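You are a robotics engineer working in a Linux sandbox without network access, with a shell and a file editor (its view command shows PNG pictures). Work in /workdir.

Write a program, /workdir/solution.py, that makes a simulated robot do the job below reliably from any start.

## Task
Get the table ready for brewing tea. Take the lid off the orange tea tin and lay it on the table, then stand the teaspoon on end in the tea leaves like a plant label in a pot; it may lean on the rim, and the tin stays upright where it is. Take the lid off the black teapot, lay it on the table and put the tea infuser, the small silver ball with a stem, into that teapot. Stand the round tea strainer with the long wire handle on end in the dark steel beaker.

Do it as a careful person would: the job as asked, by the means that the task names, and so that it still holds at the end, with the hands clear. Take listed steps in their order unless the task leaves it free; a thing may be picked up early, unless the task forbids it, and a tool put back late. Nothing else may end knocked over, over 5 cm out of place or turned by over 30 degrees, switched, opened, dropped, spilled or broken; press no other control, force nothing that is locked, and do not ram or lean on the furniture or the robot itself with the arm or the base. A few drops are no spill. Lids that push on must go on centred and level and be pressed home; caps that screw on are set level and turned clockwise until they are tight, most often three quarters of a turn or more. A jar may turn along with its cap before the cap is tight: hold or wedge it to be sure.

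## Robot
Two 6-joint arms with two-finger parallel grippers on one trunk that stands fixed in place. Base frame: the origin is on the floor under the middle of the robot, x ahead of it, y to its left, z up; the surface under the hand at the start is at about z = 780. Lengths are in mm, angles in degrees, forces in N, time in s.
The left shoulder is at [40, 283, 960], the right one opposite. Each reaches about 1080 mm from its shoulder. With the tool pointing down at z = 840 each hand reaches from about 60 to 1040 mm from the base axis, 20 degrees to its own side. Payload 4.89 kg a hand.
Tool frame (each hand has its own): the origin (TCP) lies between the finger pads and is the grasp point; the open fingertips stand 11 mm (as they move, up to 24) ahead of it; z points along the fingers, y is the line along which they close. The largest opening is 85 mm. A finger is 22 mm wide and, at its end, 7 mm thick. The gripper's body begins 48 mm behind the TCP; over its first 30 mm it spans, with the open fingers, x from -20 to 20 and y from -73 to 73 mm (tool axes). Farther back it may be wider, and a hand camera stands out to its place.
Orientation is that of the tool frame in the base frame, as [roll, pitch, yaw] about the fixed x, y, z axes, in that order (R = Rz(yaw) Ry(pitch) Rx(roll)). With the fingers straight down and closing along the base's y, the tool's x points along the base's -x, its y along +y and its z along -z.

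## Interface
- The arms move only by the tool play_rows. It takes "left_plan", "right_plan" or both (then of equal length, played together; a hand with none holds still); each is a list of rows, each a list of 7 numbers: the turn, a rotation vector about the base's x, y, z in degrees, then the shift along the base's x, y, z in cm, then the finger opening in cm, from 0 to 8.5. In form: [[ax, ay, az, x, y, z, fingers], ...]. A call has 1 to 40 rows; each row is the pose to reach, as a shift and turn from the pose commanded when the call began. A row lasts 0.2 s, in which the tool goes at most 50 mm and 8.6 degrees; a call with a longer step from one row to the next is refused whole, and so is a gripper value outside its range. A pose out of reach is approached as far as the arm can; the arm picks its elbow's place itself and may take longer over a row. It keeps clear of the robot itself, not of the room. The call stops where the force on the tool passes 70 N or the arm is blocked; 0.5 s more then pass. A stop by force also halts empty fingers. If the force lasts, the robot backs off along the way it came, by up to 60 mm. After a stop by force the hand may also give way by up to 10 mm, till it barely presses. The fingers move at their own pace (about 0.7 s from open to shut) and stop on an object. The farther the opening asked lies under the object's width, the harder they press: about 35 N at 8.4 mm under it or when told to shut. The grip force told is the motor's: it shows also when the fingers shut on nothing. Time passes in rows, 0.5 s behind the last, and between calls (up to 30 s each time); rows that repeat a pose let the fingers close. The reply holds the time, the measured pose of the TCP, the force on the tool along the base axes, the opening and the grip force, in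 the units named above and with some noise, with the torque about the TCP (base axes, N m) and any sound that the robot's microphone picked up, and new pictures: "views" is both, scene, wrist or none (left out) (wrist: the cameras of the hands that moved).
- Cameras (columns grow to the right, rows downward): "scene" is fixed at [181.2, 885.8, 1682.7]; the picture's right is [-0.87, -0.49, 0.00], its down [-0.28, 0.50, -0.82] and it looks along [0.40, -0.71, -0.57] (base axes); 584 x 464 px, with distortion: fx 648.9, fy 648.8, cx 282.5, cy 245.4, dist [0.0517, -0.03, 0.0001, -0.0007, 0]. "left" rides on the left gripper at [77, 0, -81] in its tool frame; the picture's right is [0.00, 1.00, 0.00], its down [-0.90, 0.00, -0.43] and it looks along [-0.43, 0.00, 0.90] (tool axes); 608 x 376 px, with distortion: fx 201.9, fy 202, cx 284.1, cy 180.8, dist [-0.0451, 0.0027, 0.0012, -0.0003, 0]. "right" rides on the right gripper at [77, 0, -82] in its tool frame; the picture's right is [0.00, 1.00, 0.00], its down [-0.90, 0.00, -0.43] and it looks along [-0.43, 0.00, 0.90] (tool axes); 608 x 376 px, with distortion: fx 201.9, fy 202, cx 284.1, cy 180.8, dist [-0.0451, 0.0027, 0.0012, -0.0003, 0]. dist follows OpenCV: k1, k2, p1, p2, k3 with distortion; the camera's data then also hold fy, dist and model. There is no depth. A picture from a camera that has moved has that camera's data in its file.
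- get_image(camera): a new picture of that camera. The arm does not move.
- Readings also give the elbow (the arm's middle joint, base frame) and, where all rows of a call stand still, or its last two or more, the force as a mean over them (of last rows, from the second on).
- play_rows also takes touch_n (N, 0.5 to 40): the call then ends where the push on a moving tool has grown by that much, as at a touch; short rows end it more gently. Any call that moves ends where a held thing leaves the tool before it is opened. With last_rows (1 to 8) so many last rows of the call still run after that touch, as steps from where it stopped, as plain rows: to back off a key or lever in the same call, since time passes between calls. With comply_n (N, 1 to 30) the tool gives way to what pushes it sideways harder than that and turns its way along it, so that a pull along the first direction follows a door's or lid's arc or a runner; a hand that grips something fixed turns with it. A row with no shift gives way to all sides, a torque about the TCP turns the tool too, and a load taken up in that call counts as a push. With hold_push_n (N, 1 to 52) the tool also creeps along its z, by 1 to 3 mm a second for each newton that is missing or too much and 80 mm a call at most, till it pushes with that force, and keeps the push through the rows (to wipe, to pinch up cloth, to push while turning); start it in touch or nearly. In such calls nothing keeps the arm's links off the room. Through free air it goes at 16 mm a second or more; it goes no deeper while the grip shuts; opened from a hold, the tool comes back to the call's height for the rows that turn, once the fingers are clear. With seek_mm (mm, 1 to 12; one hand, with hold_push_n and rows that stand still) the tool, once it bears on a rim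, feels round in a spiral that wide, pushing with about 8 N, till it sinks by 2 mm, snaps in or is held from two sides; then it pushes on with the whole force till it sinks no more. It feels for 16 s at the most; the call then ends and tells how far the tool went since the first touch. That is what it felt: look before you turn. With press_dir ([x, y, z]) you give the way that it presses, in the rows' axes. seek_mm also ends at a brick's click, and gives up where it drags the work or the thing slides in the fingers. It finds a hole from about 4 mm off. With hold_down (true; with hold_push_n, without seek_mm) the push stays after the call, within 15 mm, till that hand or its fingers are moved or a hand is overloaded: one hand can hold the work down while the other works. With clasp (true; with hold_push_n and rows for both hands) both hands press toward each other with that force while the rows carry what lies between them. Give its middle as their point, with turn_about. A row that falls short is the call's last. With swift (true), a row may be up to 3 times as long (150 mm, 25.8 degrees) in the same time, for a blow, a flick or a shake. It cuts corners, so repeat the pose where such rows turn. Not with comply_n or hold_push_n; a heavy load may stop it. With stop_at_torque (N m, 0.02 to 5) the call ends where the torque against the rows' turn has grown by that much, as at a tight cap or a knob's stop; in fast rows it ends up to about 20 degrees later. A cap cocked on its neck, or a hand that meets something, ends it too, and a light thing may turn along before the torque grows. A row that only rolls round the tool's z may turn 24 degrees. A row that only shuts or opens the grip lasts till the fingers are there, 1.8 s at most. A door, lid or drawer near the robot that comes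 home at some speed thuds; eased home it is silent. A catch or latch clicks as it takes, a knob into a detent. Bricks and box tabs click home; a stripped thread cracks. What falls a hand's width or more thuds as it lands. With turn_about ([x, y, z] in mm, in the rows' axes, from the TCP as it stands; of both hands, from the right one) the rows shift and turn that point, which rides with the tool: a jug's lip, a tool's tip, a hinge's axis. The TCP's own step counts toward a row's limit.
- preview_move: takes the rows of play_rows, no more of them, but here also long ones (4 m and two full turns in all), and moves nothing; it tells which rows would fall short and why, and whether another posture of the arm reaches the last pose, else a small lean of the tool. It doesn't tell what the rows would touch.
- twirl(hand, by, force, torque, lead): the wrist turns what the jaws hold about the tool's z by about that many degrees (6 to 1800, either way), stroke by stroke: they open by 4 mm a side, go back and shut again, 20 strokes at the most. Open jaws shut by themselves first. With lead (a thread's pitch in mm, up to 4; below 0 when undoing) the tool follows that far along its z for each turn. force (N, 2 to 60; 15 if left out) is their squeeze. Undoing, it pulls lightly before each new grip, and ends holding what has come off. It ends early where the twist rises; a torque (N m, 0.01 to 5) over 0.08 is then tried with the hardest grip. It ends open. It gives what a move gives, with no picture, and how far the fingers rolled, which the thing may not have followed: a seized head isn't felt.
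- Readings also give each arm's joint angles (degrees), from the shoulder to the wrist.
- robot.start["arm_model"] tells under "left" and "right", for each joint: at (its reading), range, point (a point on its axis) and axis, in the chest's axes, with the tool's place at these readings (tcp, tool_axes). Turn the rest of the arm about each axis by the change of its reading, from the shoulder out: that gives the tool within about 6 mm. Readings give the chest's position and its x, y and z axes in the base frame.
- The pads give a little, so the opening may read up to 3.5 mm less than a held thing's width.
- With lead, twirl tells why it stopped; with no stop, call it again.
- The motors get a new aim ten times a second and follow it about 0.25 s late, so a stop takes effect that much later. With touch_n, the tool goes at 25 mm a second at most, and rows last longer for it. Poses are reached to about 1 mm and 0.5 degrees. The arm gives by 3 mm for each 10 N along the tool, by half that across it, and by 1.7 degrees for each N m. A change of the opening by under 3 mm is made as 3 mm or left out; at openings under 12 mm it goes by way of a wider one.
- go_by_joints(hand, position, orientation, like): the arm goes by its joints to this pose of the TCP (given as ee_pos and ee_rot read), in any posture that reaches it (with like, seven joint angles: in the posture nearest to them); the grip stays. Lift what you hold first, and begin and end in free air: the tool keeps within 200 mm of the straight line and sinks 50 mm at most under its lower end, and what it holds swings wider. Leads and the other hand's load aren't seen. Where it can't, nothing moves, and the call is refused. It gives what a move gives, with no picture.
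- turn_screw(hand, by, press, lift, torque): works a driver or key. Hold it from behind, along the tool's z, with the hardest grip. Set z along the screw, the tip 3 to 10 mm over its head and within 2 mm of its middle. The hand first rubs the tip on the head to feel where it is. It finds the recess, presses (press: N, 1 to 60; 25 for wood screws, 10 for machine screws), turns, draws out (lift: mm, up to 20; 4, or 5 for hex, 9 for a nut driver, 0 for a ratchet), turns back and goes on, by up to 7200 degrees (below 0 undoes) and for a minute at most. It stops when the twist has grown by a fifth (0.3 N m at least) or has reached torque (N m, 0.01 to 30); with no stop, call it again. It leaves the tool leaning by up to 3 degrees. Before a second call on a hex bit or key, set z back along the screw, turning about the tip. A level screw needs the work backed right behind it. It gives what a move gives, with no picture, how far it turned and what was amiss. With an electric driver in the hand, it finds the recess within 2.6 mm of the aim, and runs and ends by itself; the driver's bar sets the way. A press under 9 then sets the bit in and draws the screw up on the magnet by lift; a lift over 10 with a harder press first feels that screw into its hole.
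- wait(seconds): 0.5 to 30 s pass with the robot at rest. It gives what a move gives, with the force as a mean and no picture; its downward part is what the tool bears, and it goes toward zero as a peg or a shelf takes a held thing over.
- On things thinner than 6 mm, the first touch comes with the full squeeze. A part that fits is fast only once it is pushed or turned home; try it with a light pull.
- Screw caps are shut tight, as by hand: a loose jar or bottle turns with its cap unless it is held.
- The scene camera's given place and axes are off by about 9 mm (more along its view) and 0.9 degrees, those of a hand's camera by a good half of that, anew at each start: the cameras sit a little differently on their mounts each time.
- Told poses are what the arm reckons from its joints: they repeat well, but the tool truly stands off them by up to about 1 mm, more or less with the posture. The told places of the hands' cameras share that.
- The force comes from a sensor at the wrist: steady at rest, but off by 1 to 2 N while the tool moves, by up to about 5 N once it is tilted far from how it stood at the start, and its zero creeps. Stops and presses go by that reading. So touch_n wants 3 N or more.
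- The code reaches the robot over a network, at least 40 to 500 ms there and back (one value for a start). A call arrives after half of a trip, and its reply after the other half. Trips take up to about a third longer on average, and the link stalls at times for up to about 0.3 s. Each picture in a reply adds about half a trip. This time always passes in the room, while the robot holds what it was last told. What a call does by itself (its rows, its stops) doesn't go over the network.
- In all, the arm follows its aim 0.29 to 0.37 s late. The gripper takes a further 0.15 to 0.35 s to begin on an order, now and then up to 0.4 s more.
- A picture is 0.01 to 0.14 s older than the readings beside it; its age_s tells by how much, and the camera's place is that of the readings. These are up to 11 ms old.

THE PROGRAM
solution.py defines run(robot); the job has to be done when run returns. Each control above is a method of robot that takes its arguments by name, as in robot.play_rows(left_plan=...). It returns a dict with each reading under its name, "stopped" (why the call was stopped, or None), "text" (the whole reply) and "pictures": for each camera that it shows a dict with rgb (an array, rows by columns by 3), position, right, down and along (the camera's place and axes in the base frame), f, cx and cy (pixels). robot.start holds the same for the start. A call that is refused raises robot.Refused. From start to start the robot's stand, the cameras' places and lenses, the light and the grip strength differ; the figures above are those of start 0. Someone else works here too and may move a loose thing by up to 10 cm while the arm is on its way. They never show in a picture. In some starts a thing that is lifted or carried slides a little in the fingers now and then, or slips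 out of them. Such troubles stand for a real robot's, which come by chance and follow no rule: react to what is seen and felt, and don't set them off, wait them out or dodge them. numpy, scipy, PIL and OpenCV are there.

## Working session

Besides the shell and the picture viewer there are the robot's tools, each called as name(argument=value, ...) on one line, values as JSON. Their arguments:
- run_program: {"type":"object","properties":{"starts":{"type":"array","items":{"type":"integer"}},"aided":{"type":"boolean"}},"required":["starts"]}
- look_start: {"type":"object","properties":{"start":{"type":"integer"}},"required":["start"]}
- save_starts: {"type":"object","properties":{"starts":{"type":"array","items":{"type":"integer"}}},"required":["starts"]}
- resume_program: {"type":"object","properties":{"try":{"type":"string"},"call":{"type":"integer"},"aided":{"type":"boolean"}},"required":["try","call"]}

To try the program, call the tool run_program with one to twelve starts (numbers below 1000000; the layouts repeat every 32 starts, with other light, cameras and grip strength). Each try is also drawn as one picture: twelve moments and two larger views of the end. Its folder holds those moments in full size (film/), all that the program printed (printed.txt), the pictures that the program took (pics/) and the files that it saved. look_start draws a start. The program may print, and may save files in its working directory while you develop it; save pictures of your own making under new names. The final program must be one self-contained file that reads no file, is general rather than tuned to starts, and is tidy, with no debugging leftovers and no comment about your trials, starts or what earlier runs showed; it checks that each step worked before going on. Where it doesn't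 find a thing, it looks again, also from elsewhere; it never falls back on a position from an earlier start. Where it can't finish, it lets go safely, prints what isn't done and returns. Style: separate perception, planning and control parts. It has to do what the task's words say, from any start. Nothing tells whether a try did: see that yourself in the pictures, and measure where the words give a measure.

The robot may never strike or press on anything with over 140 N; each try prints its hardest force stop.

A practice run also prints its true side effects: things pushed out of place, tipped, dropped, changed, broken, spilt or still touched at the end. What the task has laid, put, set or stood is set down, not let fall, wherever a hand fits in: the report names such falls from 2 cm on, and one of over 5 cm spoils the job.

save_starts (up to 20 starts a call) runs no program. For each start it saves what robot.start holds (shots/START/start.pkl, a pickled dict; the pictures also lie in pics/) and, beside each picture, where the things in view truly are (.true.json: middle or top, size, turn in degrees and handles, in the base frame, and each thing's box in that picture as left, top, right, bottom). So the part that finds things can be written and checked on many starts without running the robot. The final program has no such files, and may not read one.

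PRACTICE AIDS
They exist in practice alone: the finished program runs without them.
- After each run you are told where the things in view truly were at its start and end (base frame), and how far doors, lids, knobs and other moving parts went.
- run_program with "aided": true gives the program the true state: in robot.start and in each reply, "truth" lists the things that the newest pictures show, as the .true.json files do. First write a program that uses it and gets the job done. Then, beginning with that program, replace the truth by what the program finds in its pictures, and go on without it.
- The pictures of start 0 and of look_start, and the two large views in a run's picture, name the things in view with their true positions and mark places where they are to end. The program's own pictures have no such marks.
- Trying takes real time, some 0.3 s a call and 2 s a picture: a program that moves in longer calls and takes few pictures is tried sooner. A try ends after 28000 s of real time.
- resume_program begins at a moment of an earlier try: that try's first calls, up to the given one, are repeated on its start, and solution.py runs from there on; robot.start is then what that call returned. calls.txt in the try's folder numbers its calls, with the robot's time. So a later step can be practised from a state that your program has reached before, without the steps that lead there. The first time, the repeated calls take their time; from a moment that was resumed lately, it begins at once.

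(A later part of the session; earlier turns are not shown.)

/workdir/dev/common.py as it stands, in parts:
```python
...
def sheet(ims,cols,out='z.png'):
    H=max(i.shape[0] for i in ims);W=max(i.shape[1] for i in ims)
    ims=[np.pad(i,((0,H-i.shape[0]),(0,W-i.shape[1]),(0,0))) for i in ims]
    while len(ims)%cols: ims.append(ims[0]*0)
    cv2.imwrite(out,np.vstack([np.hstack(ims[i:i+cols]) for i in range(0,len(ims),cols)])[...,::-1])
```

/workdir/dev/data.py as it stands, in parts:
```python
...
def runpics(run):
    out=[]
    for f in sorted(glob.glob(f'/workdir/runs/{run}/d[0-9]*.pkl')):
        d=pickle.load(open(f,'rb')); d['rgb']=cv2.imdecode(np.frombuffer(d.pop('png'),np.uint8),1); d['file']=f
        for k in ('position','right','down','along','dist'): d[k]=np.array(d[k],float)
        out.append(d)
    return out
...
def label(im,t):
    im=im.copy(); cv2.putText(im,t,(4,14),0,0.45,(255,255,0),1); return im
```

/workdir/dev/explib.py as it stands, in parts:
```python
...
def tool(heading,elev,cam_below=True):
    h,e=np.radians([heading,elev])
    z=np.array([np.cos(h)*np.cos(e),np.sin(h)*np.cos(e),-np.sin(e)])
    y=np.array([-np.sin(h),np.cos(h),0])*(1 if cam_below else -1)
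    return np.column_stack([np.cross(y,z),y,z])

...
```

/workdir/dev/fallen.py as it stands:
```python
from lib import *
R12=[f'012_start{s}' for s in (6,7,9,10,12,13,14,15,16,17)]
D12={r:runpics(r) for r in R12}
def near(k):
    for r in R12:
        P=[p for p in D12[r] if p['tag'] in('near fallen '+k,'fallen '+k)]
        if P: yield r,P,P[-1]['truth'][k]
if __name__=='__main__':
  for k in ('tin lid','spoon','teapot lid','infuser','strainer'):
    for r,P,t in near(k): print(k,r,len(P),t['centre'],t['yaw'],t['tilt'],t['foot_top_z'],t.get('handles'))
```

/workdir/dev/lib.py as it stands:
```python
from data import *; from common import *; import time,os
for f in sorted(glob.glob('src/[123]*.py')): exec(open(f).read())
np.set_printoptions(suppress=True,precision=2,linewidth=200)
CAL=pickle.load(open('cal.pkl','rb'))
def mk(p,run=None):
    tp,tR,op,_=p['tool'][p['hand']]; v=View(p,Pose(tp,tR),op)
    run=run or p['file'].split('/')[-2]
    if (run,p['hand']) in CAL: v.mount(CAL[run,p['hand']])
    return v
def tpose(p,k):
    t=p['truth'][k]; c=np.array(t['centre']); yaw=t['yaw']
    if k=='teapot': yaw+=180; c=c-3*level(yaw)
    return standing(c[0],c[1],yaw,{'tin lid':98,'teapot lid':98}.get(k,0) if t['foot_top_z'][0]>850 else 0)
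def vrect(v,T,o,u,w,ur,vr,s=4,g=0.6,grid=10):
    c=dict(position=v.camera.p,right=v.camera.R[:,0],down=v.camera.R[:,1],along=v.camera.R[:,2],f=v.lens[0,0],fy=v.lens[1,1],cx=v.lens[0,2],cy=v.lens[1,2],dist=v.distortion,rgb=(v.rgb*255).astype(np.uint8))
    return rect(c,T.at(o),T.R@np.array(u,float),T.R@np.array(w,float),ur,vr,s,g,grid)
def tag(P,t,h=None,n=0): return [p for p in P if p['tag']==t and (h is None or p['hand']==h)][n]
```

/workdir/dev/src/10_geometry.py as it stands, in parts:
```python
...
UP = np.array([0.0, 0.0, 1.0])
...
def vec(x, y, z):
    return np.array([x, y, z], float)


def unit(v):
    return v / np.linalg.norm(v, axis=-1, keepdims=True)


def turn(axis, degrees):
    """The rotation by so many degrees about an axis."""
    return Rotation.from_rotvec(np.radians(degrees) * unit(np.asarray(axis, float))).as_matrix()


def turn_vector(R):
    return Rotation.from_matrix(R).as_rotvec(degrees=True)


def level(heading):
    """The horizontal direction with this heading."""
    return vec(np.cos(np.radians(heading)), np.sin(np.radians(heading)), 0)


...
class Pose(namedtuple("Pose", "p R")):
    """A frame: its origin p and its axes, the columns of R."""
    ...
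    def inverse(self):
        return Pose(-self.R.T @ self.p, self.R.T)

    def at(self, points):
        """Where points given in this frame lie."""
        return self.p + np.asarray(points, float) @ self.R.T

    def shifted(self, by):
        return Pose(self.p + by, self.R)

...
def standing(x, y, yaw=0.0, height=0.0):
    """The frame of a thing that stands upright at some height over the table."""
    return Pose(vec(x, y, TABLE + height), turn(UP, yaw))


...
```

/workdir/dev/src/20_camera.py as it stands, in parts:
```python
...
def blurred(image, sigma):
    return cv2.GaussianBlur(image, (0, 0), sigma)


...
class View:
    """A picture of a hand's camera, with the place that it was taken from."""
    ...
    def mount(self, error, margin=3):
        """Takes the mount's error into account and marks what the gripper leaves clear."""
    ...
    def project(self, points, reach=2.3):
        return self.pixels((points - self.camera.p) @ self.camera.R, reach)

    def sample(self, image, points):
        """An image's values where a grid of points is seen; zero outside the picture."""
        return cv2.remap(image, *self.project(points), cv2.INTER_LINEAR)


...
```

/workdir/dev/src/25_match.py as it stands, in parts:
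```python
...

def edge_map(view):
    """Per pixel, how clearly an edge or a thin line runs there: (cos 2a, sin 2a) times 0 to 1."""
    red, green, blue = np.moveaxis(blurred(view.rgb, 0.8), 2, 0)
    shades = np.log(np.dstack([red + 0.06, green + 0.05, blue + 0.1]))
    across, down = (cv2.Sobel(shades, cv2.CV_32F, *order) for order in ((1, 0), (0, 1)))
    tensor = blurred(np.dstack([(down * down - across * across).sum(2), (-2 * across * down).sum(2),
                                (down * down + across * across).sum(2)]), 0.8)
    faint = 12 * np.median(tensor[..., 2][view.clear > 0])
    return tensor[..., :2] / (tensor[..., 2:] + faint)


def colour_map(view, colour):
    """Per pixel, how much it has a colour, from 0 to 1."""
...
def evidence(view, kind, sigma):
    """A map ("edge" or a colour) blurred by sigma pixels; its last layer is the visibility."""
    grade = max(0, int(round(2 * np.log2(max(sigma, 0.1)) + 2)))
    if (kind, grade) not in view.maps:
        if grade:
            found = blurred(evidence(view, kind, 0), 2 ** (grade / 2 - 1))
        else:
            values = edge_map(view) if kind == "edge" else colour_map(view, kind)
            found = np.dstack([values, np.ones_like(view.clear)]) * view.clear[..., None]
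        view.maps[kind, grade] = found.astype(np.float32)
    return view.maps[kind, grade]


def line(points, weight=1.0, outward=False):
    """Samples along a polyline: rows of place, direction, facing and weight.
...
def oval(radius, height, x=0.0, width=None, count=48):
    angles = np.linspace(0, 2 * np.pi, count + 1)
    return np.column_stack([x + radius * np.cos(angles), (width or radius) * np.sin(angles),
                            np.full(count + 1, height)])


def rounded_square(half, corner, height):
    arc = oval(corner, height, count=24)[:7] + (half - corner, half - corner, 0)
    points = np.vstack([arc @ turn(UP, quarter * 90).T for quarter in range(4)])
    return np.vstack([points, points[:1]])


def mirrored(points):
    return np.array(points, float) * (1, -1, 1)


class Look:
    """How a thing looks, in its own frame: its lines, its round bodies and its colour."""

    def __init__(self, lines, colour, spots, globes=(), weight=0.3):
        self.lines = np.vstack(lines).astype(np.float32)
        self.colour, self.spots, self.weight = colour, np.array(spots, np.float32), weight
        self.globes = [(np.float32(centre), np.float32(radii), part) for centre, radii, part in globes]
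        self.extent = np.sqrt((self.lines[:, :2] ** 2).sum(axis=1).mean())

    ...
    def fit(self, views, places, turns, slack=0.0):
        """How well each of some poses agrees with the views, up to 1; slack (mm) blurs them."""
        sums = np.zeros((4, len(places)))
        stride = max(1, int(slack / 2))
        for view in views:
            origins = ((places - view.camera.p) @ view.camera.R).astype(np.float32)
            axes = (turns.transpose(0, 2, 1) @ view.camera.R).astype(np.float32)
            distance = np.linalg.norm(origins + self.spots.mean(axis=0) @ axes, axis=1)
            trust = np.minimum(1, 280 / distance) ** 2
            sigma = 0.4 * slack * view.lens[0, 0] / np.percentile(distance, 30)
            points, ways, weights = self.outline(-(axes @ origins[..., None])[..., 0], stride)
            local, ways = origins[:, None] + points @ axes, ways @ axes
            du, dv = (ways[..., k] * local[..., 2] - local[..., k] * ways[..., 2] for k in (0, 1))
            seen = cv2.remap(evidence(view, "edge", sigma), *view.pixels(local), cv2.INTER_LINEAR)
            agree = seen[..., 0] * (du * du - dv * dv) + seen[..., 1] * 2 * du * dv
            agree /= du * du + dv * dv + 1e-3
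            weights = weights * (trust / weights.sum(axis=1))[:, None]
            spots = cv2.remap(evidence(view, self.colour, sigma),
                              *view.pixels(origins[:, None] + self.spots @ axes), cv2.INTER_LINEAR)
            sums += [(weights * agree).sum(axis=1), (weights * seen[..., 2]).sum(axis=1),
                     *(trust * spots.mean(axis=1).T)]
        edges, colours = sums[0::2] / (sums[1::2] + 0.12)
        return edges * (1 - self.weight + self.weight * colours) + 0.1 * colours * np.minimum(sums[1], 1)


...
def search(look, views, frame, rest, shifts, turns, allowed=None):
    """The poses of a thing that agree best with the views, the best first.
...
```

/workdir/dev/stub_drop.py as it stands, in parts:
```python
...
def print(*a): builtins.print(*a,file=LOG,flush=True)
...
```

```bash
cd /workdir/dev && mkdir -p old && cp -r src old/src_v1 && cat > src/30_things.py <<'E'


# =============================================================================
# The things: how they look, how much room they take and where they are held
# =============================================================================
# A thing has a form for each way in which it can rest. A form's frame has its
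# z up and its origin under the thing's roundest part; x points away from the
# handle, or along the teapot's spout.

LID_SEAT = 98.0      # both lids have their lower edge this high on their vessels
Form = namedtuple("Form", "look least symmetry balls height carrier hub foot head",
                  defaults=(0.0, None, None, None, None))
Form.__doc__ = """One way in which a thing rests.

look, least: how it looks, and the least fit that counts as seeing it.
symmetry: the turn after which it looks the same; 0 if it is round.
balls: rows of x, y, z, r that cover it, and how far its top is above each.
height, carrier: how high its frame is, and the vessel that it then rests on.
hub: a round part of its look, which is quicker to find than the whole.
foot, head: the end on which it is to stand, and the part by which it is held.
"""
Place = namedtuple("Place", "form pose")


def both_sides(points, weight=1.0):
    return [line(points, weight), line(mirrored(points), weight)]


def disc(radius, height):
    return np.vstack([oval(radius, height, count=6)[1:], (0, 0, height)])


def square_balls(half, height, radius, top):
    return np.array([(x, y, height, radius, top) for x in (-half, 0, half) for y in (-half, 0, half)])


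def tin_walls(base):
    return [line(rounded_square(37.2, 14.5, base + 2), 0.6, outward=True),
            line(rounded_square(36, 15, base + 93), 0.4, outward=True)]


def tin_lid(walls, least, **more):
    lines = [line(rounded_square(38, 14.5, 17)), line(rounded_square(38.3, 15, 2), outward=True)]
    return Form(Look(lines + walls, "gold", disc(24, 17), weight=0.6), least, 90,
                square_balls(28, 9, 14, 9), head=vec(0, 0, 7), **more)


def teapot_look(top, colour, spots, base=0.0, limbs=True):
    arc = np.radians(np.linspace(70, 260, 20))
    handle = np.column_stack([-72.5 + 35.5 * np.cos(arc), np.full(20, 5.5), 59 + 27 * np.sin(arc)])
    spout = np.array([(84, 12, 48), (107, 7.5, 96)])
    lines = both_sides(handle + base * UP, 0.6) + both_sides(spout + base * UP) if limbs else []
    return Look(top + lines, colour, spots, [((0, 0, base + 54), (61.5, 61.5, 60), 1.0)], weight=0.4)


def teapot_lid(look, least, symmetry=0, **more):
    rim = np.column_stack([oval(20, 12, count=8)[1:], np.full((8, 2), (20, 10))])
    return Form(look, least, symmetry, np.vstack([rim, (0, 0, 27, 9, 9)]), head=vec(0, 0, 28), **more)


def strainer(plane, dome):
    """The strainer with its ring and handle in a plane; its dome is on that side of the plane."""
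    handle = plane.at([(-143.4, 0, 0), (-143, 4, 0), (-139, 7.7, 0), (-53, 6.2, 0), (-37, 9.5, 0)])
    ring, spots = line(plane.at(oval(36.4, 0))), plane.at(disc(20, 3 * dome))
    wire = [(*plane.at((x, 0, 1)), 9, 3) for x in (*range(-134, -30, 15), 41)]
    return Form(Look([ring, *both_sides(handle, 0.7)], "steel", spots, weight=0.5), 0.45, 360,
                np.array([*wire, (*plane.at((5, 0, 10 * dome)), 34, 20)]),
                hub=Look([line(oval(36.4, plane.p[2]))], "steel", disc(20, plane.p[2]), weight=0.5),
                foot=plane.at((-141.5, 0, 0)), head=plane.at((5.7, 0, 0)))


def spoon_handle(start):
    points = np.array([(-116, 0, 3), (-113, 4.7, 2), (-82, 4, 5), (-23, 2.7, 14)])
    return both_sides(points[points[:, 0] <= start])


LID_ON_POT = [line(oval(40.4, 8.7), 0.6), line(oval(8.5, 30.7), 1.5)]
LID_ALONE = Look([line(oval(38.7, 7.6)), line(oval(8.5, 30.7))], "dark", disc(24, 14))
POT_MOUTH = [line(oval(34.9, 104.6), 2.0)]
INFUSER_TOP = [line(oval(21.8, 34.5)), line(oval(4.9, 111.8), 0.7), line(oval(8.7, 106.6), 0.7)]
INFUSER_SIDE = [*both_sides([(15, 20, 21), (-16, 20.5, 21)]), line([(-22, 0, 22), (-74, 0, 24)], 2.0),
                *both_sides([(-78, 8, 24), (-89, 8, 24)]),
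                *(line(oval(20, 0)[14:35, ::-1] * (1, 1, -1) + (x, 0, 21), 0.6) for x in (17, -17))]
FORMS = {
    "tin": [Form(Look([line(rounded_square(36, 15, 113)), *tin_walls(0)], "grey", disc(22, 113)),
                 0.45, 90, square_balls(20, 100, 18, 13))],
    "tin lid": [tin_lid(tin_walls(-LID_SEAT), 0.5, height=LID_SEAT, carrier="tin"), tin_lid([], 0.45)],
    "teapot": [Form(teapot_look(POT_MOUTH, "black", disc(24, 104)), 0.24, 360,
                    np.array([(0, 0, 50, 63, 57), (75, 0, 50, 18, 18), (102, 0, 92, 15, 15),
                              (-80, 0, 75, 14, 20), (-100, 0, 70, 14, 20)]),
                    hub=teapot_look(POT_MOUTH, "black", disc(24, 104), limbs=False))],
    "teapot lid": [teapot_lid(teapot_look(LID_ON_POT, "dark", disc(40, -18), -LID_SEAT), 0.2, 360,
                              height=LID_SEAT, carrier="teapot",
                              hub=teapot_look(LID_ON_POT, "dark", disc(40, -18), -LID_SEAT, False)),
                   teapot_lid(LID_ALONE, 0.22)],
    "beaker": [Form(Look([line(oval(36.8, 102.5))], "grey", disc(24, 102), weight=0.5),
                    0.45, 0, np.array([(0, 0, 66, 39, 39)]))],
    "infuser": [Form(Look([*INFUSER_TOP, line([(0, 0, 36), (0, 0, 90)], 0.5)], "steel", disc(13, 34.5),
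                          weight=0.5), 0.5, 0,
                     np.array([(0, 0, 21, 23, 22), (0, 0, 60, 8, 8), (0, 0, 80, 8, 8), (0, 0, 101, 9, 9)]),
                     foot=vec(0, 0, 0), head=vec(0, 0, 97)),
                Form(Look(INFUSER_SIDE, "steel", disc(10, 36), weight=0.5), 0.4, 360,
                     np.array([(0, 0, 23, 23, 20), (-35, 0, 23, 8, 6), (-55, 0, 23, 8, 6), (-83, 0, 24, 9, 9)]),
                     foot=vec(17.5, 0, 21), head=vec(-83, 0, 24))],
    "strainer": [strainer(Pose(vec(0, 0, 35.6), turn((0, 1, 0), -14)), dome=-1),
                 strainer(Pose(vec(0, 0, 2.5), np.eye(3)), dome=1)],
    "spoon": [Form(Look([line(oval(21.3, 12, width=14.9)), *spoon_handle(0)], "grey",
                        [(-105, 0, 3), (-67, 0, 7), (-11, 0, 9), (1, 6, 9), (1, -6, 9), (13, 0, 9)],
                        weight=0.5), 0.5, 360,
                   np.array([*((x, 0, 6, 8, 6) for x in range(-109, -22, 14)), (-9, 0, 7, 15, 7), (8, 0, 7, 15, 7)]),
                   foot=vec(23, 0, 7), head=vec(-90, 0, 3))],
}
E
cat > src/35_sight.py <<'E'


# =============================================================================
# Perception: what is where
# =============================================================================

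HERE = Pose(np.zeros(3), np.eye(3))


class Sight:
    """Keeps the hands' pictures, and the places of the things as found in them."""

    def __init__(self):
        self.mounts = {}     # the error of each camera's mount
        self.views = []
        self.places = {}

    def add(self, hand, picture):
        view = View(picture, hand.pose, hand.opening)
        if hand.name in self.mounts:
            view.mount(self.mounts[hand.name])
        self.views.append(view)
        return view

    def note(self, thing, form, pose):
        self.places[thing] = Place(form, pose)
        if form.carrier:
            self.places[form.carrier] = Place(FORMS[form.carrier][0], pose.shifted(-form.height * UP))

    def _allowed(self, thing, form, views):
        """A test of where a form may be: where its colour shows and no other thing is."""
        height = form.look.spots[:, 2].mean() * UP
        others = np.array([place.pose.p for other, place in self.places.items()
                           if other not in (thing, form.carrier)]).reshape(-1, 3)

        def allowed(places):
            colour = sum(view.sample(evidence(view, form.look.colour, 2.0), places[None] + height)[0]
                         * np.minimum(1, 280 / np.linalg.norm(places + height - view.camera.p, axis=1,
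                                                              keepdims=True)) ** 2 for view in views)
            apart = np.linalg.norm(places[:, None, :2] - others[:, :2], axis=2)
            return (colour[:, 0] > 0.25 * (colour[:, 1] + 0.12)) & (apart > 25).all(axis=1)
        return allowed

    def _best(self, thing, form, views, centre, reach):
        frame = standing(*centre[:2], height=form.height)
        swing, allowed = (0, 0, form.symmetry / 2), self._allowed(thing, form, views)
        if form.hub is None:
            return search(form.look, views, frame, HERE, (reach, reach, 0), swing, allowed)[:1]
        hubs = []
        for match in search(form.hub, views, frame, HERE, (reach, reach, 0), (0, 0, 0), allowed):
            if all(np.linalg.norm(match.pose.p - hub.p) > 10 for hub in hubs):
                hubs.append(match.pose)
        return [search(form.look, views, hub, HERE, (9, 9, 0), swing)[0] for hub in hubs]

    def find(self, thing, views, centre, reach, forms=None):
        """Seeks a thing in any of its forms within reach of a centre; returns whether it is there."""
        found = [(match.fit / form.least, form, match.pose) for form in forms or FORMS[thing]
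                 for match in self._best(thing, form, views, centre, reach)]
        sureness, form, pose = max(found, key=lambda entry: entry[0], default=(0, None, None))
        if sureness >= 1:
            self.note(thing, form, pose)
        return sureness >= 1

    def follow(self, thing, view):
        """Measures a thing's place anew; returns how far it has moved, infinity if it is not seen."""
        form, pose = self.places[thing]
        match = search(form.look, [view], pose, HERE, (10, 10, 0), (0, 0, 10 * bool(form.symmetry)))[0]
        if match.fit >= form.least:
            self.note(thing, form, match.pose)
        elif not self.find(thing, [view], pose.p, 130, [form]):
            return np.inf
        now = self.places[thing].pose
        return np.linalg.norm(now.p - pose.p) + np.linalg.norm(turn_vector(now.R @ pose.R.T)) / 2
E
cat > t_find.py <<'E'
from fallen import *
import sys
def tplace(t,k):
    c=np.array(t['centre']); yaw=t['yaw']
    if k.startswith('teapot'): 
        yaw+=180
        if k=='teapot': c=c-3*level(yaw)
    if k=='spoon': c=c+47*level(yaw)
    if k=='strainer': c=c+45.5*level(yaw)
    return standing(c[0],c[1],yaw)
def err(S,k,t):
    form,pose=S.places[k]; e=tplace(t,k).inverse()@pose; s=form.symmetry or 1
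    return np.r_[e.p[:2],(e.yaw+s/2)%s-s/2]
def allfits(S,k,V,c,reach):
    return [[(round(m.fit,2),m.pose.p[:2].round()) for m in sorted(S._best(k,f,V,c,reach),key=lambda m:-m.fit)[:2]] for f in FORMS[k]]
if __name__=='__main__':
  for r in (RUNS+R12)[int(sys.argv[1])::2]:
    P=[p for p in (D12[r] if r in D12 else runpics(r)) if p['tag'].startswith('survey')]; V=[mk(p) for p in P]; S=Sight(); out=[]
    for k in ('tin lid','beaker','strainer','infuser','teapot lid','spoon'):
        t=time.time(); ok=S.find(k,V,(700,0),480,FORMS[k][:1])
        if not ok: out.append(f'{k} NOT FOUND'); continue
        form,pose=S.places[k]
        out.append(f"{k[:7]} {err(S,k,P[-1]['truth'][k]).round(1)} {form.look.fit(V,pose.p[None],pose.R[None])[0]:.2f} {time.time()-t:.0f}s")
    print(r,' | '.join(out),flush=True)
E
export OMP_NUM_THREADS=1; (python t_find.py 0 > o0.txt 2>&1 & python t_find.py 1 > o1.txt 2>&1; wait); cat o0.txt o1.txt
```

```text
010_start3 tin lid [-0.2  1.2 -0.3] 0.68 1s | beaker [-0.2  0.8 -0. ] 0.75 0s | straine [1.  1.  1.4] 0.65 1s | infuser [-0.5  0.8 -0. ] 0.74 0s | teapot  [ 0.8 -1.5 -0.5] 0.39 2s | spoon [ 0.5 -0.5  0.3] 0.65 5s
011_start2 tin lid [-0.2  0.2 -0.3] 0.65 1s | beaker [-0.5 -0.2 -0. ] 0.81 0s | straine [-0.2  0.8 -0.2] 0.74 1s | infuser [-0.2  1.  -0. ] 0.80 0s | teapot  [ 1.2 -1.  -0.1] 0.40 1s | spoon [0.5 0.8 0.8] 0.70 5s
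011_start5 tin lid [ 0.2  0.8 -0.3] 0.64 1s | beaker [-0.2  0.  -0. ] 0.77 0s | straine [ 0.  -0.5 -1.4] 0.69 1s | infuser [ 1.8  0.8 -0. ] 0.75 0s | teapot  [-1.  -1.   0.1] 0.37 1s | spoon [-0.5  0.   0.3] 0.64 5s
011_start11 tin lid [1.2 0.  0. ] 0.63 1s | beaker [ 1.2 -1.  -0. ] 0.80 0s | straine [-0.2 -0.2 -0.2] 0.70 0s | infuser [ 1.   0.8 -0. ] 0.78 0s | teapot  [ 0.  -0.8  0.1] 0.38 1s | spoon [-1.   1.2  0.8] 0.67 5s
011_start22 tin lid [0.5 0.5 0.3] 0.62 1s | beaker [ 0.  0. -0.] 0.82 0s | straine [-0.5  0.5 -0.8] 0.73 1s | infuser [ 0.2  0.5 -0. ] 0.78 0s | teapot  [ 0.5 -0.8  0.1] 0.39 1s | spoon [-0.8  0.5  0.3] 0.71 5s
012_start7 tin lid [0.8 1.  0.3] 0.71 1s | beaker [ 1.2  0.5 -0. ] 0.81 0s | straine [ 0.2  0.2 -0.4] 0.70 1s | infuser [-1.  2. -0.] 0.73 0s | teapot  [ 2.2 -1.  -0.1] 0.38 1s | spoon [-0.5 -0.8  0.1] 0.70 5s
012_start10 tin lid [ 0. -1. -1.] 0.68 1s | beaker [ 0.5 -2.8 -0. ] 0.77 0s | straine [-0.8  0.2 -1.4] 0.68 1s | infuser [ 0.   0.5 -0. ] 0.71 0s | teapot  [ 0.8  0.2 -0.1] 0.38 1s | spoon [0.  1.  0.3] 0.68 4s
012_start13 tin lid [ 0.  -1.2 -0.7] 0.68 1s | beaker [ 0.2 -2.  -0. ] 0.80 0s | straine [-1.5  0.   1.4] 0.66 1s | infuser [ 0.  0. -0.] 0.70 0s | teapot  [ 0.5  0.5 -0.1] 0.36 1s | spoon [-0.2  1.5  0.3] 0.68 5s
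012_start15 tin lid [ 0.  -0.5 -0.3] 0.66 1s | beaker [ 0.8 -2.2 -0. ] 0.77 0s | straine [-0.8  0.  -1.2] 0.64 1s | infuser [ 0.8  0.8 -0. ] 0.68 0s | teapot  [ 0.   0.  -0.1] 0.34 1s | spoon [0.  1.  0.3] 0.70 5s
012_start17 tin lid [ 0.2 -0.5 -0.3] 0.74 1s | beaker [ 0.2 -1.5 -0. ] 0.84 0s | straine [-1.   0.2 -0.8] 0.71 1s | infuser [ 0.5  0.5 -0. ] 0.73 0s | teapot  [ 0.2  0.  -0.3] 0.40 1s | spoon [-0.5  1.   0.6] 0.72 4s
011_start1 tin lid [-0.2  0.5 -0.7] 0.75 1s | beaker [ 0.2  0.  -0. ] 0.86 0s | straine [ 0.   1.  -0.4] 0.75 1s | infuser [-0.8  1.5 -0. ] 0.74 0s | teapot  [ 1.  -0.5 -0.3] 0.41 2s | spoon [ 0.2 -0.5  0.1] 0.73 5s
011_start4 tin lid [-0.5 -0.8  0.3] 0.66 1s | beaker [-0.5 -4.  -0. ] 0.78 0s | straine [-0.5  0.5 -1.2] 0.68 1s | infuser [-0.2  1.2 -0. ] 0.70 0s | teapot  [ 0.8 -0.2 -0.1] 0.36 1s | spoon [0.  0.8 0.1] 0.69 5s
011_start8 tin lid [-0.2  0.   0.3] 0.69 1s | beaker [-0.5 -1.5 -0. ] 0.79 0s | straine [-0.8  0.8 -0.2] 0.70 1s | infuser [ 0.5  0.5 -0. ] 0.73 0s | teapot  [ 0.  -0.8  0.1] 0.39 1s | spoon [0.  1.5 0.8] 0.69 5s
011_start19 tin lid [0.8 1.  0. ] 0.67 1s | beaker [ 0.8 -0.8 -0. ] 0.80 0s | straine [-0.2  0.2 -1.4] 0.70 1s | infuser [ 0.8  1.2 -0. ] 0.78 0s | teapot  [ 0.  -1.   0.1] 0.37 1s | spoon [-0.8  0.8  0.8] 0.69 5s
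012_start6 tin lid [0. 2. 0.] 0.62 1s | beaker [ 0.   0.2 -0. ] 0.69 0s | straine [ 0.2  0.8 -0.6] 0.66 1s | infuser [-0.2  0.8 -0. ] 0.77 0s | teapot  [ 1.  -1.8 -0.1] 0.41 1s | spoon [0.2 0.2 0.3] 0.63 5s
012_start9 tin lid [1.2 0.8 0. ] 0.55 1s | beaker [ 1.   0.2 -0. ] 0.79 0s | straine [ 0.2  0.  -0.2] 0.69 1s | infuser [ 0.2  0.5 -0. ] 0.76 0s | teapot  [ 0.2 -0.8 -0.1] 0.42 1s | spoon [-1.8  1.2  0.8] 0.64 5s
012_start12 tin lid [-0.8  2.  -1. ] 0.51 1s | beaker [-1.   0.8 -0. ] 0.68 0s | straine [ 0.5  1.  -0.2] 0.60 1s | infuser [-1.   0.8 -0. ] 0.71 0s | teapot  [ 2.2 -1.2 -0.1] 0.35 1s | spoon [0.2 0.2 0.8] 0.61 5s
012_start14 tin lid [1.5 0.5 0. ] 0.64 1s | beaker [ 1.2 -0.5 -0. ] 0.82 0s | straine [-0.5 -1.2 -0.8] 0.69 1s | infuser [ 1.   0.5 -0. ] 0.80 0s | teapot  [-0.2 -0.8  0.1] 0.35 1s | spoon [-1.8  1.   0.6] 0.68 5s
012_start16 tin lid [-1.2  0.  -0.7] 0.62 1s | beaker [-1.8 -1.5 -0. ] 0.77 0s | straine [-1.2  1.8 -0.8] 0.70 1s | infuser [ 0.   0.2 -0. ] 0.79 0s | teapot  [ 0.8 -1.   0.1] 0.39 1s | spoon [0.5 1.8 0.8] 0.66 5s
```

```bash
cd /workdir/dev && cat > t_fall.py <<'E'
from t_find import *
ks=sys.argv[1:]
for k in ks:
    for r,P,t in near(k):
        c=np.array(t['centre']); out=[]
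        for p in P:
            if k not in p['seen'] and not any(t['name']==n for n in p['seen']): out.append('unseen'); continue
            v=mk(p); S=Sight(); t0=time.time(); row=[]
            for f in FORMS[k]:
                M=S._best(k,f,[v],c,160)
                m=max(M,key=lambda m:m.fit) if M else None
                row.append('-' if m is None else f"{m.fit:.2f}@{np.linalg.norm(m.pose.p[:2]-c[:2]):.0f}")
            out.append(' '.join(row)+f' h{v.camera.p[2]-780:.0f} {time.time()-t0:.0f}s')
        print(f"{k} {r[4:]:8s} z{c[2]-780:.0f} tilt{t['tilt']:<4d}",' | '.join(out),flush=True)
E
export OMP_NUM_THREADS=1; (python t_fall.py 'tin lid' spoon strainer > o0.txt 2>&1 & python t_fall.py 'teapot lid' infuser > o1.txt 2>&1; wait); cat o0.txt o1.txt
```

```text
tin lid start6   z9 tilt0    0.18@59 0.53@2 h310 0s | 0.11@42 0.84@1 h182 0s | 0.10@81 0.84@1 h182 0s
tin lid start7   z9 tilt0    0.25@65 0.53@4 h307 0s | 0.15@37 0.58@1 h161 0s | 0.14@103 0.80@1 h161 0s
tin lid start9   z9 tilt0    0.15@74 0.25@11 h315 0s | 0.09@45 0.88@1 h186 0s | 0.09@40 0.88@1 h187 0s
tin lid start10  z9 tilt0    0.23@29 0.63@2 h317 0s | 0.16@28 0.86@2 h188 0s | 0.11@39 0.84@2 h188 0s
tin lid start12  z9 tilt180  0.21@26 0.57@1 h303 0s | 0.11@41 0.75@1 h175 0s | 0.11@45 0.80@1 h175 0s
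tin lid start13  z9 tilt0    0.25@68 0.47@2 h315 0s | 0.13@30 0.58@3 h168 0s | 0.13@108 0.75@2 h169 0s
tin lid start14  z9 tilt180  0.23@48 0.66@1 h324 0s | 0.18@108 0.87@1 h195 0s | 0.11@43 0.87@2 h195 0s
tin lid start15  z9 tilt0    0.14@87 0.34@2 h311 0s | 0.15@12 0.59@2 h164 0s | 0.11@107 0.78@3 h135 0s
tin lid start16  z9 tilt180  0.24@46 0.67@4 h317 0s | 0.10@22 0.82@3 h188 0s | 0.10@46 0.83@2 h188 0s
tin lid start17  z9 tilt180  0.18@45 0.49@1 h319 0s | 0.10@68 0.52@2 h173 0s | 0.15@109 0.71@2 h172 0s
spoon start6   z7 tilt0    0.42@47 h398 0s | 0.66@46 h179 0s | 0.69@46 h180 0s
spoon start7   z7 tilt18   0.41@48 h362 0s | 0.60@46 h215 0s | 0.60@48 h176 0s
spoon start9   z73 tilt62   0.32@15 h384 0s | 0.50@21 h235 0s | 0.49@32 h252 0s
spoon start10  z71 tilt72   0.26@42 h405 0s | 0.42@41 h250 0s | 0.41@57 h251 0s
spoon start12  z75 tilt61   0.29@126 h372 0s | 0.43@44 h240 0s | 0.44@113 h241 0s
spoon start13  z7 tilt13   0.44@48 h412 0s | 0.50@50 h185 0s | 0.63@49 h185 0s
spoon start14  z7 tilt0    0.52@47 h378 0s | 0.73@45 h193 0s | 0.74@45 h174 0s
spoon start15  z7 tilt13   0.51@47 h381 0s | 0.60@45 h180 0s | 0.60@45 h180 0s
spoon start16  z7 tilt18   0.46@48 h415 0s | 0.57@47 h186 0s | 0.67@46 h187 0s
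spoon start17  z72 tilt69   0.24@113 h399 0s | 0.42@33 h255 0s | 0.47@36 h256 0s
strainer start6   z24 tilt3    0.68@46 0.54@50 h310 0s | 0.57@46 0.49@55 h196 0s | 0.59@47 0.51@51 h196 0s
strainer start9   z24 tilt3    0.53@45 0.44@49 h415 0s | 0.61@46 0.52@54 h202 0s | 0.67@45 0.56@51 h202 0s
strainer start10  z24 tilt3    0.60@43 0.47@46 h394 0s | 0.64@44 0.49@54 h203 0s | 0.62@43 0.50@50 h203 0s
strainer start12  z75 tilt64   0.25@26 0.31@40 h403 0s | 0.42@17 0.49@34 h240 0s | 0.41@19 0.43@30 h240 0s
strainer start13  z3 tilt166  0.54@45 0.57@45 h397 0s | 0.43@33 0.66@48 h163 0s | 0.39@42 0.58@46 h181 0s
strainer start15  z28 tilt6    0.37@48 0.39@43 h421 0s | 0.66@45 0.53@55 h182 0s | 0.65@45 0.49@52 h240 0s
strainer start16  z24 tilt3    0.62@43 0.50@48 h317 0s | 0.51@45 0.43@53 h204 0s | 0.53@45 0.47@51 h203 0s
strainer start17  z24 tilt3    0.54@45 0.44@49 h404 0s | 0.61@45 0.53@53 h206 0s | 0.64@45 0.52@53 h206 0s
teapot lid start6   z18 tilt0    0.16@90 0.25@1 h324 0s | 0.16@81 0.34@2 h195 0s | 0.18@51 0.41@1 h195 0s
teapot lid start7   z18 tilt0    0.32@178 0.33@2 h314 0s | 0.10@48 0.40@2 h194 0s | 0.30@178 0.39@2 h195 0s
teapot lid start9   z116 tilt0    0.31@4 0.17@42 h313 0s | 0.31@2 0.20@6 h282 0s | 0.30@1 0.26@39 h282 0s
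teapot lid start10  z18 tilt0    0.32@175 0.30@1 h316 0s | 0.10@45 0.38@1 h196 0s | 0.29@175 0.36@2 h196 0s
teapot lid start12  z18 tilt0    0.15@83 0.21@3 h312 0s | 0.15@82 0.25@2 h192 0s | 0.17@53 0.30@3 h193 0s
teapot lid start13  z122 tilt0    0.30@31 0.26@41 h329 0s | 0.30@38 0.27@49 h301 0s | 0.29@35 0.27@70 h301 0s
teapot lid start14  z18 tilt0    0.30@151 0.30@3 h335 0s | 0.11@47 0.30@1 h203 0s | 0.23@151 0.22@1 h203 0s
teapot lid start15  z40 tilt68   0.37@93 0.29@79 h328 0s | 0.29@94 0.25@139 h217 0s | 0.28@93 0.24@157 h218 0s
teapot lid start16  z116 tilt0    0.30@6 0.17@39 h321 0s | 0.34@2 0.24@7 h290 0s | 0.36@2 0.29@42 h290 0s
teapot lid start17  z18 tilt0    0.34@174 0.31@1 h325 0s | 0.10@41 0.42@0 h196 0s | 0.29@171 0.38@1 h196 0s
infuser start6   z62 tilt0    0.19@226 0.28@181 h379 0s | 0.16@82 0.37@70 h238 0s | 0.22@216 0.31@219 h240 0s
infuser start7   z22 tilt88   0.26@71 0.64@36 h380 0s | 0.33@70 0.73@36 h198 0s | 0.30@66 0.75@35 h198 0s
infuser start9   z22 tilt88   0.29@38 0.63@37 h363 0s | 0.32@127 0.74@38 h188 0s | 0.32@36 0.75@38 h188 0s
infuser start10  z22 tilt88   0.33@38 0.61@37 h381 0s | 0.31@36 0.61@37 h152 0s | 0.27@147 0.72@38 h240 0s
infuser start12  z55 tilt0    0.59@2 0.35@165 h316 0s | 0.57@2 0.45@164 h229 0s | 0.58@2 0.40@162 h230 0s
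infuser start13  z55 tilt0    0.54@1 0.32@194 h384 0s | 0.60@0 0.39@168 h235 0s | 0.55@1 0.48@181 h235 0s
infuser start14  z34 tilt73   0.27@39 0.56@40 h389 0s | 0.24@36 0.64@38 h219 0s | 0.28@158 0.65@38 h219 0s
infuser start15  z22 tilt88   0.33@37 0.57@38 h347 0s | 0.23@105 0.66@38 h200 0s | 0.30@36 0.60@37 h181 0s
infuser start16  z22 tilt88   0.32@38 0.62@38 h378 0s | 0.30@139 0.66@37 h196 0s | 0.42@135 0.67@37 h195 0s
infuser start17  z62 tilt0    0.28@210 0.22@200 h375 0s | 0.22@151 0.42@101 h240 0s | 0.30@221 0.33@81 h240 0s
```

```bash
cd /workdir/dev && cat > t_pot.py <<'E'
from t_find import *
mouth=Look(POT_MOUTH,'black',disc(24,104),weight=0.5)
knob=Look([line(oval(8.5,128.7)),line(oval(39.5,106.2),0.3)],'dark',disc(24,112),weight=0.3)
knob2=Look([line(oval(8.5,128.7))],'dark',disc(24,112),weight=0.3)
res={}
for r in RUNS+R12:
    for p in (D12[r] if r in D12 else runpics(r)):
        if 'teapot' not in p['truth'] or p['holding']: continue
        v=mk(p); T=tplace(p['truth']['teapot'],'teapot'); q=T.p+110*UP
        d=v.camera.p-q
        if np.linalg.norm(d)>300 or unit(d)[2]<0.75 or v.sample(v.clear,q[None,None])[0,0]<1: continue
        tl=p['truth']['teapot lid']; off=np.linalg.norm(np.array(tl['centre'][:2])-T.p[:2])
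        state='shut' if off<8 else 'perched' if tl['centre'][2]>880 else 'open'
        if p['truth']['infuser']['centre'][2]==842: state+='+inf'
        out=[]
        for L,reach in ((mouth,5),(knob,5),(knob2,5),(knob,45)):
            m=search(L,[v],T.shifted(6*UP*(state=='perched')),HERE,(reach,reach,0),(0,0,0))[0]; out.append(m.fit)
        out.append(np.linalg.norm(m.pose.p[:2]-tl['centre'][:2]))
        res.setdefault((state,p['tag']),[]).append(out)
for k,v in sorted(res.items()):
    v=np.array(v); print(k,len(v),'min',v.min(0),'max',v.max(0))
E
python t_pot.py
```

```text
('open', 'fallen teapot lid') 5 min [ 0.8   0.31  0.1   0.31 94.34] max [  0.86   0.35   0.14   0.35 178.99]
('open', 'inspect teapot') 8 min [  0.82   0.35   0.1    0.35 165.25] max [  0.89   0.4    0.12   0.4  173.64]
('open', 'near fallen teapot lid') 2 min [ 0.62  0.27  0.11  0.26 94.12] max [ 0.67  0.36  0.22  0.36 96.95]
('open+inf', 'fallen infuser') 2 min [  0.66   0.41   0.25   0.39 172.48] max [  0.68   0.53   0.68   0.53 173.78]
('open+inf', 'near fallen infuser') 4 min [  0.67   0.35   0.25   0.35 164.4 ] max [  0.71   0.51   0.71   0.51 175.13]
('open+inf', 'released infuser') 8 min [  0.59   0.31   0.3    0.41 164.67] max [  0.65   0.46   0.72   0.5  181.94]
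('perched', 'fallen teapot lid') 1 min [0.42 0.3  0.25 0.34 1.  ] max [0.42 0.3  0.25 0.34 1.  ]
('perched', 'near fallen teapot lid') 2 min [0.4  0.29 0.24 0.32 2.06] max [ 0.41  0.29  0.25  0.36 30.59]
('shut', 'at teapot lid') 18 min [0.1  0.23 0.31 0.16 0.35] max [ 0.2   0.37  0.44  0.37 47.93]
('shut', 'fallen teapot lid') 2 min [ 0.05  0.15  0.18  0.23 15.77] max [ 0.09  0.15  0.21  0.24 15.78]
('shut', 'hover teapot lid') 18 min [0.08 0.15 0.15 0.16 8.53] max [ 0.13  0.24  0.35  0.21 35.14]
('shut', 'inspect teapot lid') 8 min [ 0.06  0.15  0.16  0.18 16.78] max [ 0.09  0.23  0.29  0.24 28.16]
('shut', 'near fallen teapot lid') 4 min [ 0.07  0.18  0.23  0.21 16.68] max [ 0.09  0.22  0.29  0.24 19.75]
('shut', 'survey1') 19 min [0.06 0.15 0.19 0.16 0.5 ] max [ 0.12  0.24  0.3   0.27 41.  ]
('shut', 'survey2') 16 min [0.04 0.13 0.2  0.21 2.66] max [ 0.14  0.26  0.34  0.26 28.09]
```

```bash
cd /workdir/dev && cat > v2.py <<'E'
from t_find import *
ims=[]
def crop(p,c):
    v=mk(p); u,w=[int(a[0]) for a in v.project(np.array([c],float))]
    im=np.pad(p['rgb'],((70,70),(70,70),(0,0)))[w:w+140,u:u+140]
    return label(cv2.resize(gam(im,0.5),None,fx=2.2,fy=2.2,interpolation=cv2.INTER_CUBIC),p['file'].split('/')[-2][4:]+' '+p['tag'])
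for r in ('011_start1','011_start4','011_start19'):
    P=runpics(r)
    for t in ('inspect teapot lid','hover teapot lid','at teapot lid','lifted teapot lid','laid teapot lid','released infuser'):
        p=tag(P,t); ims.append(crop(p,p['truth']['teapot lid' if 'lid' in t else 'infuser']['centre']))
for r in ('012_start13','012_start12','012_start15'):
    for p in D12[r]:
        if p['tag']=='near fallen teapot lid': ims.append(crop(p,p['truth']['teapot lid']['centre']))
sheet(ims,6)
E
python v2.py
```

```text
(no output)
```

View /workdir/dev/z.png

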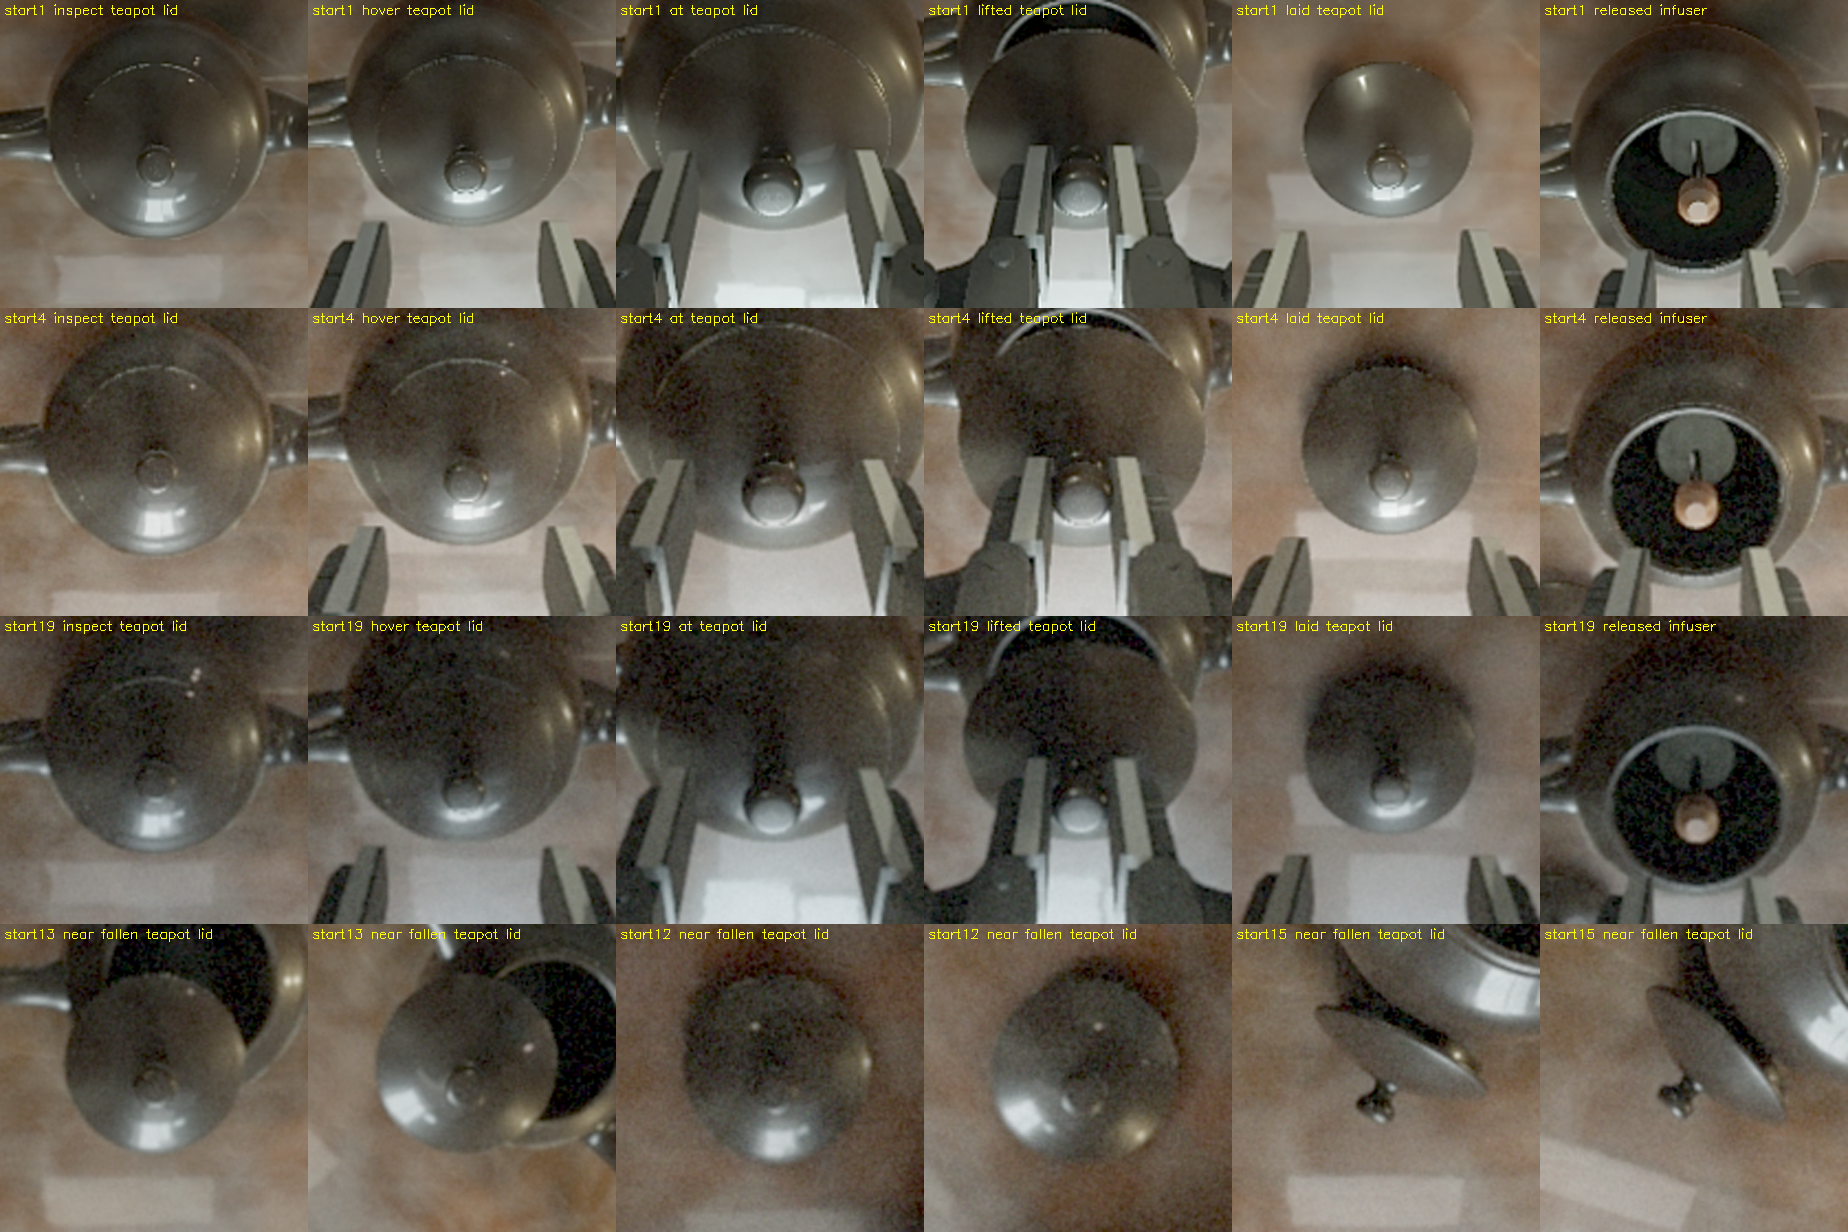

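```bash
cd /workdir/dev && python - <<'E'
import re
s=open('src/25_match.py').read()
s=s.replace('''def edge_map(view):
    """Per pixel, how clearly an edge or a thin line runs there: (cos 2a, sin 2a) times 0 to 1."""
    red, green, blue = np.moveaxis(blurred(view.rgb, 0.8), 2, 0)''','''EDGE_BLUR = {"crisp": 0.8, "soft": 1.6}


def edge_map(view, sigma):
    """Per pixel, how clearly an edge or a thin line runs there: (cos 2a, sin 2a) times 0 to 1."""
    red, green, blue = np.moveaxis(blurred(view.rgb, sigma), 2, 0)''')
s=s.replace('''    """A map ("edge" or a colour) blurred by sigma pixels; its last layer is the visibility."""''','''    """A map of edges or of a colour, blurred by sigma pixels; its last layer is the visibility."""''')
s=s.replace('''values = edge_map(view) if kind == "edge" else colour_map(view, kind)''','''values = edge_map(view, EDGE_BLUR[kind]) if kind in EDGE_BLUR else colour_map(view, kind)''')
s=s.replace('''globes=(), weight=0.3):
        self.lines = np.vstack(lines).astype(np.float32)''','''globes=(), weight=0.5, edges="crisp"):
        self.lines, self.edges = np.vstack(lines).astype(np.float32), edges''')
s=s.replace('evidence(view, "edge", sigma)','evidence(view, self.edges, sigma)')
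open('src/25_match.py','w').write(s)
s=open('src/30_things.py').read()
s=s.replace('disc(22, 113)),','disc(22, 113), weight=0.3),').replace('"dark", disc(24, 14))','"dark", disc(24, 14), weight=0.3)')
open('src/30_things.py','w').write(s)
E
cat > t_pot2.py <<'E'
from t_find import *
import copy
cases=[]
for r in RUNS+R12:
    for p in (D12[r] if r in D12 else runpics(r)):
        tl=p['truth'].get('teapot lid')
        if not tl or tl['tilt']>5: continue
        if p['tag'] in('hover teapot lid','at teapot lid','inspect teapot lid'): cases.append(('pot '+p['tag'][:3],p,0))
        if p['tag'] in('laid teapot lid','near fallen teapot lid','fallen teapot lid') and tl['centre'][2]<800: cases.append(('table '+p['tag'][:4],p,1))
for sg in eval(sys.argv[1]):
    EDGE_BLUR['soft']=sg; res={}
    for name,p,fi in cases:
        v=mk(p); f=FORMS['teapot lid'][fi]; L=copy.copy(f.look); L.edges='soft'
        T=tplace(p['truth']['teapot' if fi==0 else 'teapot lid'],'teapot' if fi==0 else 'teapot lid').shifted(f.height*UP)
        m=search(L,[v],T,HERE,(10,10,0),(0,0,10*(fi==0)))[0]
        pot=np.array(p['truth']['teapot']['centre'])
        def allowed(pl):
            ray=unit(pl-v.camera.p); d=pot-v.camera.p
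            return (np.linalg.norm(pl-T.p,axis=1)>20)&((np.linalg.norm(np.cross(ray,d),axis=1)>75)|(fi==0))
        F=search(L,[v],T,HERE,(130,130,0),(0,0,0),allowed)
        F=[x.fit for x in F if np.linalg.norm(x.pose.p-T.p)>25]
        res.setdefault(name,[]).append([m.fit,max(F,default=0),*(v.tool.R.T@(m.pose.p-T.p))[:2]])
    for k,a in res.items():
        a=np.array(a); print(sg,k,len(a),'true',a[:,0].min().round(2),a[:,0].mean().round(2),'false',a[:,1].max().round(2),a[:,1].mean().round(2),'err',a[:,2:].mean(0),a[:,2:].std(0))
E
export OMP_NUM_THREADS=1; (python t_pot2.py '(0.8,1.3)' > o0.txt 2>&1 & python t_pot2.py '(1.8,2.4)' > o1.txt 2>&1; wait); cat o0.txt o1.txt
```

```text
0.8 pot ins 8 true 0.25 0.3 false 0.15 0.07 err [-0.1   0.18] [0.46 0.61]
0.8 pot hov 18 true 0.25 0.3 false 0.14 0.08 err [-1.6   0.16] [1.5  0.57]
0.8 pot at  18 true 0.25 0.31 false 0.13 0.07 err [-0.08 -0.04] [0.37 0.71]
0.8 table laid 8 true 0.28 0.42 false 0.19 0.11 err [-0.22  0.34] [0.55 0.37]
0.8 table fall 6 true 0.2 0.28 false 0.21 0.16 err [0.47 0.69] [1.34 1.1 ]
0.8 table near 12 true 0.21 0.33 false 0.2 0.15 err [0.08 0.78] [1.07 0.94]
1.3 pot ins 8 true 0.25 0.28 false 0.15 0.11 err [0.12 0.2 ] [0.43 0.59]
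1.3 pot hov 18 true 0.26 0.3 false 0.16 0.1 err [-1.17  0.15] [1.32 0.66]
1.3 pot at  18 true 0.29 0.32 false 0.13 0.05 err [-0.2  0.1] [0.34 0.65]
1.3 table laid 8 true 0.29 0.39 false 0.21 0.17 err [0.57 0.38] [2.08 0.38]
1.3 table fall 6 true 0.2 0.27 false 0.22 0.18 err [0.67 0.71] [2.27 1.27]
1.3 table near 12 true 0.22 0.31 false 0.22 0.19 err [0.26 0.87] [1.18 0.94]
1.8 pot ins 8 true 0.24 0.26 false 0.15 0.13 err [-0.27  0.06] [1.7  0.57]
1.8 pot hov 18 true 0.27 0.29 false 0.17 0.11 err [-3.1   0.03] [2.88 0.69]
1.8 pot at  18 true 0.3 0.32 false 0.13 0.03 err [-0.15  0.24] [0.36 0.61]
1.8 table laid 8 true 0.26 0.38 false 0.22 0.18 err [4.03 0.34] [2.28 0.46]
1.8 table fall 6 true 0.19 0.25 false 0.26 0.2 err [1.05 0.79] [2.95 1.39]
1.8 table near 12 true 0.22 0.28 false 0.23 0.21 err [1.43 1.47] [2.68 1.7 ]
2.4 pot ins 8 true 0.23 0.25 false 0.15 0.15 err [-1.17  0.04] [1.96 0.61]
2.4 pot hov 18 true 0.27 0.28 false 0.18 0.14 err [-5.69  0.07] [2.97 0.69]
2.4 pot at  18 true 0.29 0.3 false 0.13 0.01 err [-0.05  0.31] [0.34 0.62]
2.4 table laid 8 true 0.25 0.38 false 0.24 0.21 err [5.66 0.19] [2.4  0.36]
2.4 table fall 6 true 0.16 0.22 false 0.29 0.21 err [2.66 0.41] [4.21 1.58]
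2.4 table near 12 true 0.21 0.26 false 0.25 0.22 err [1.89 1.48] [2.94 1.79]
```

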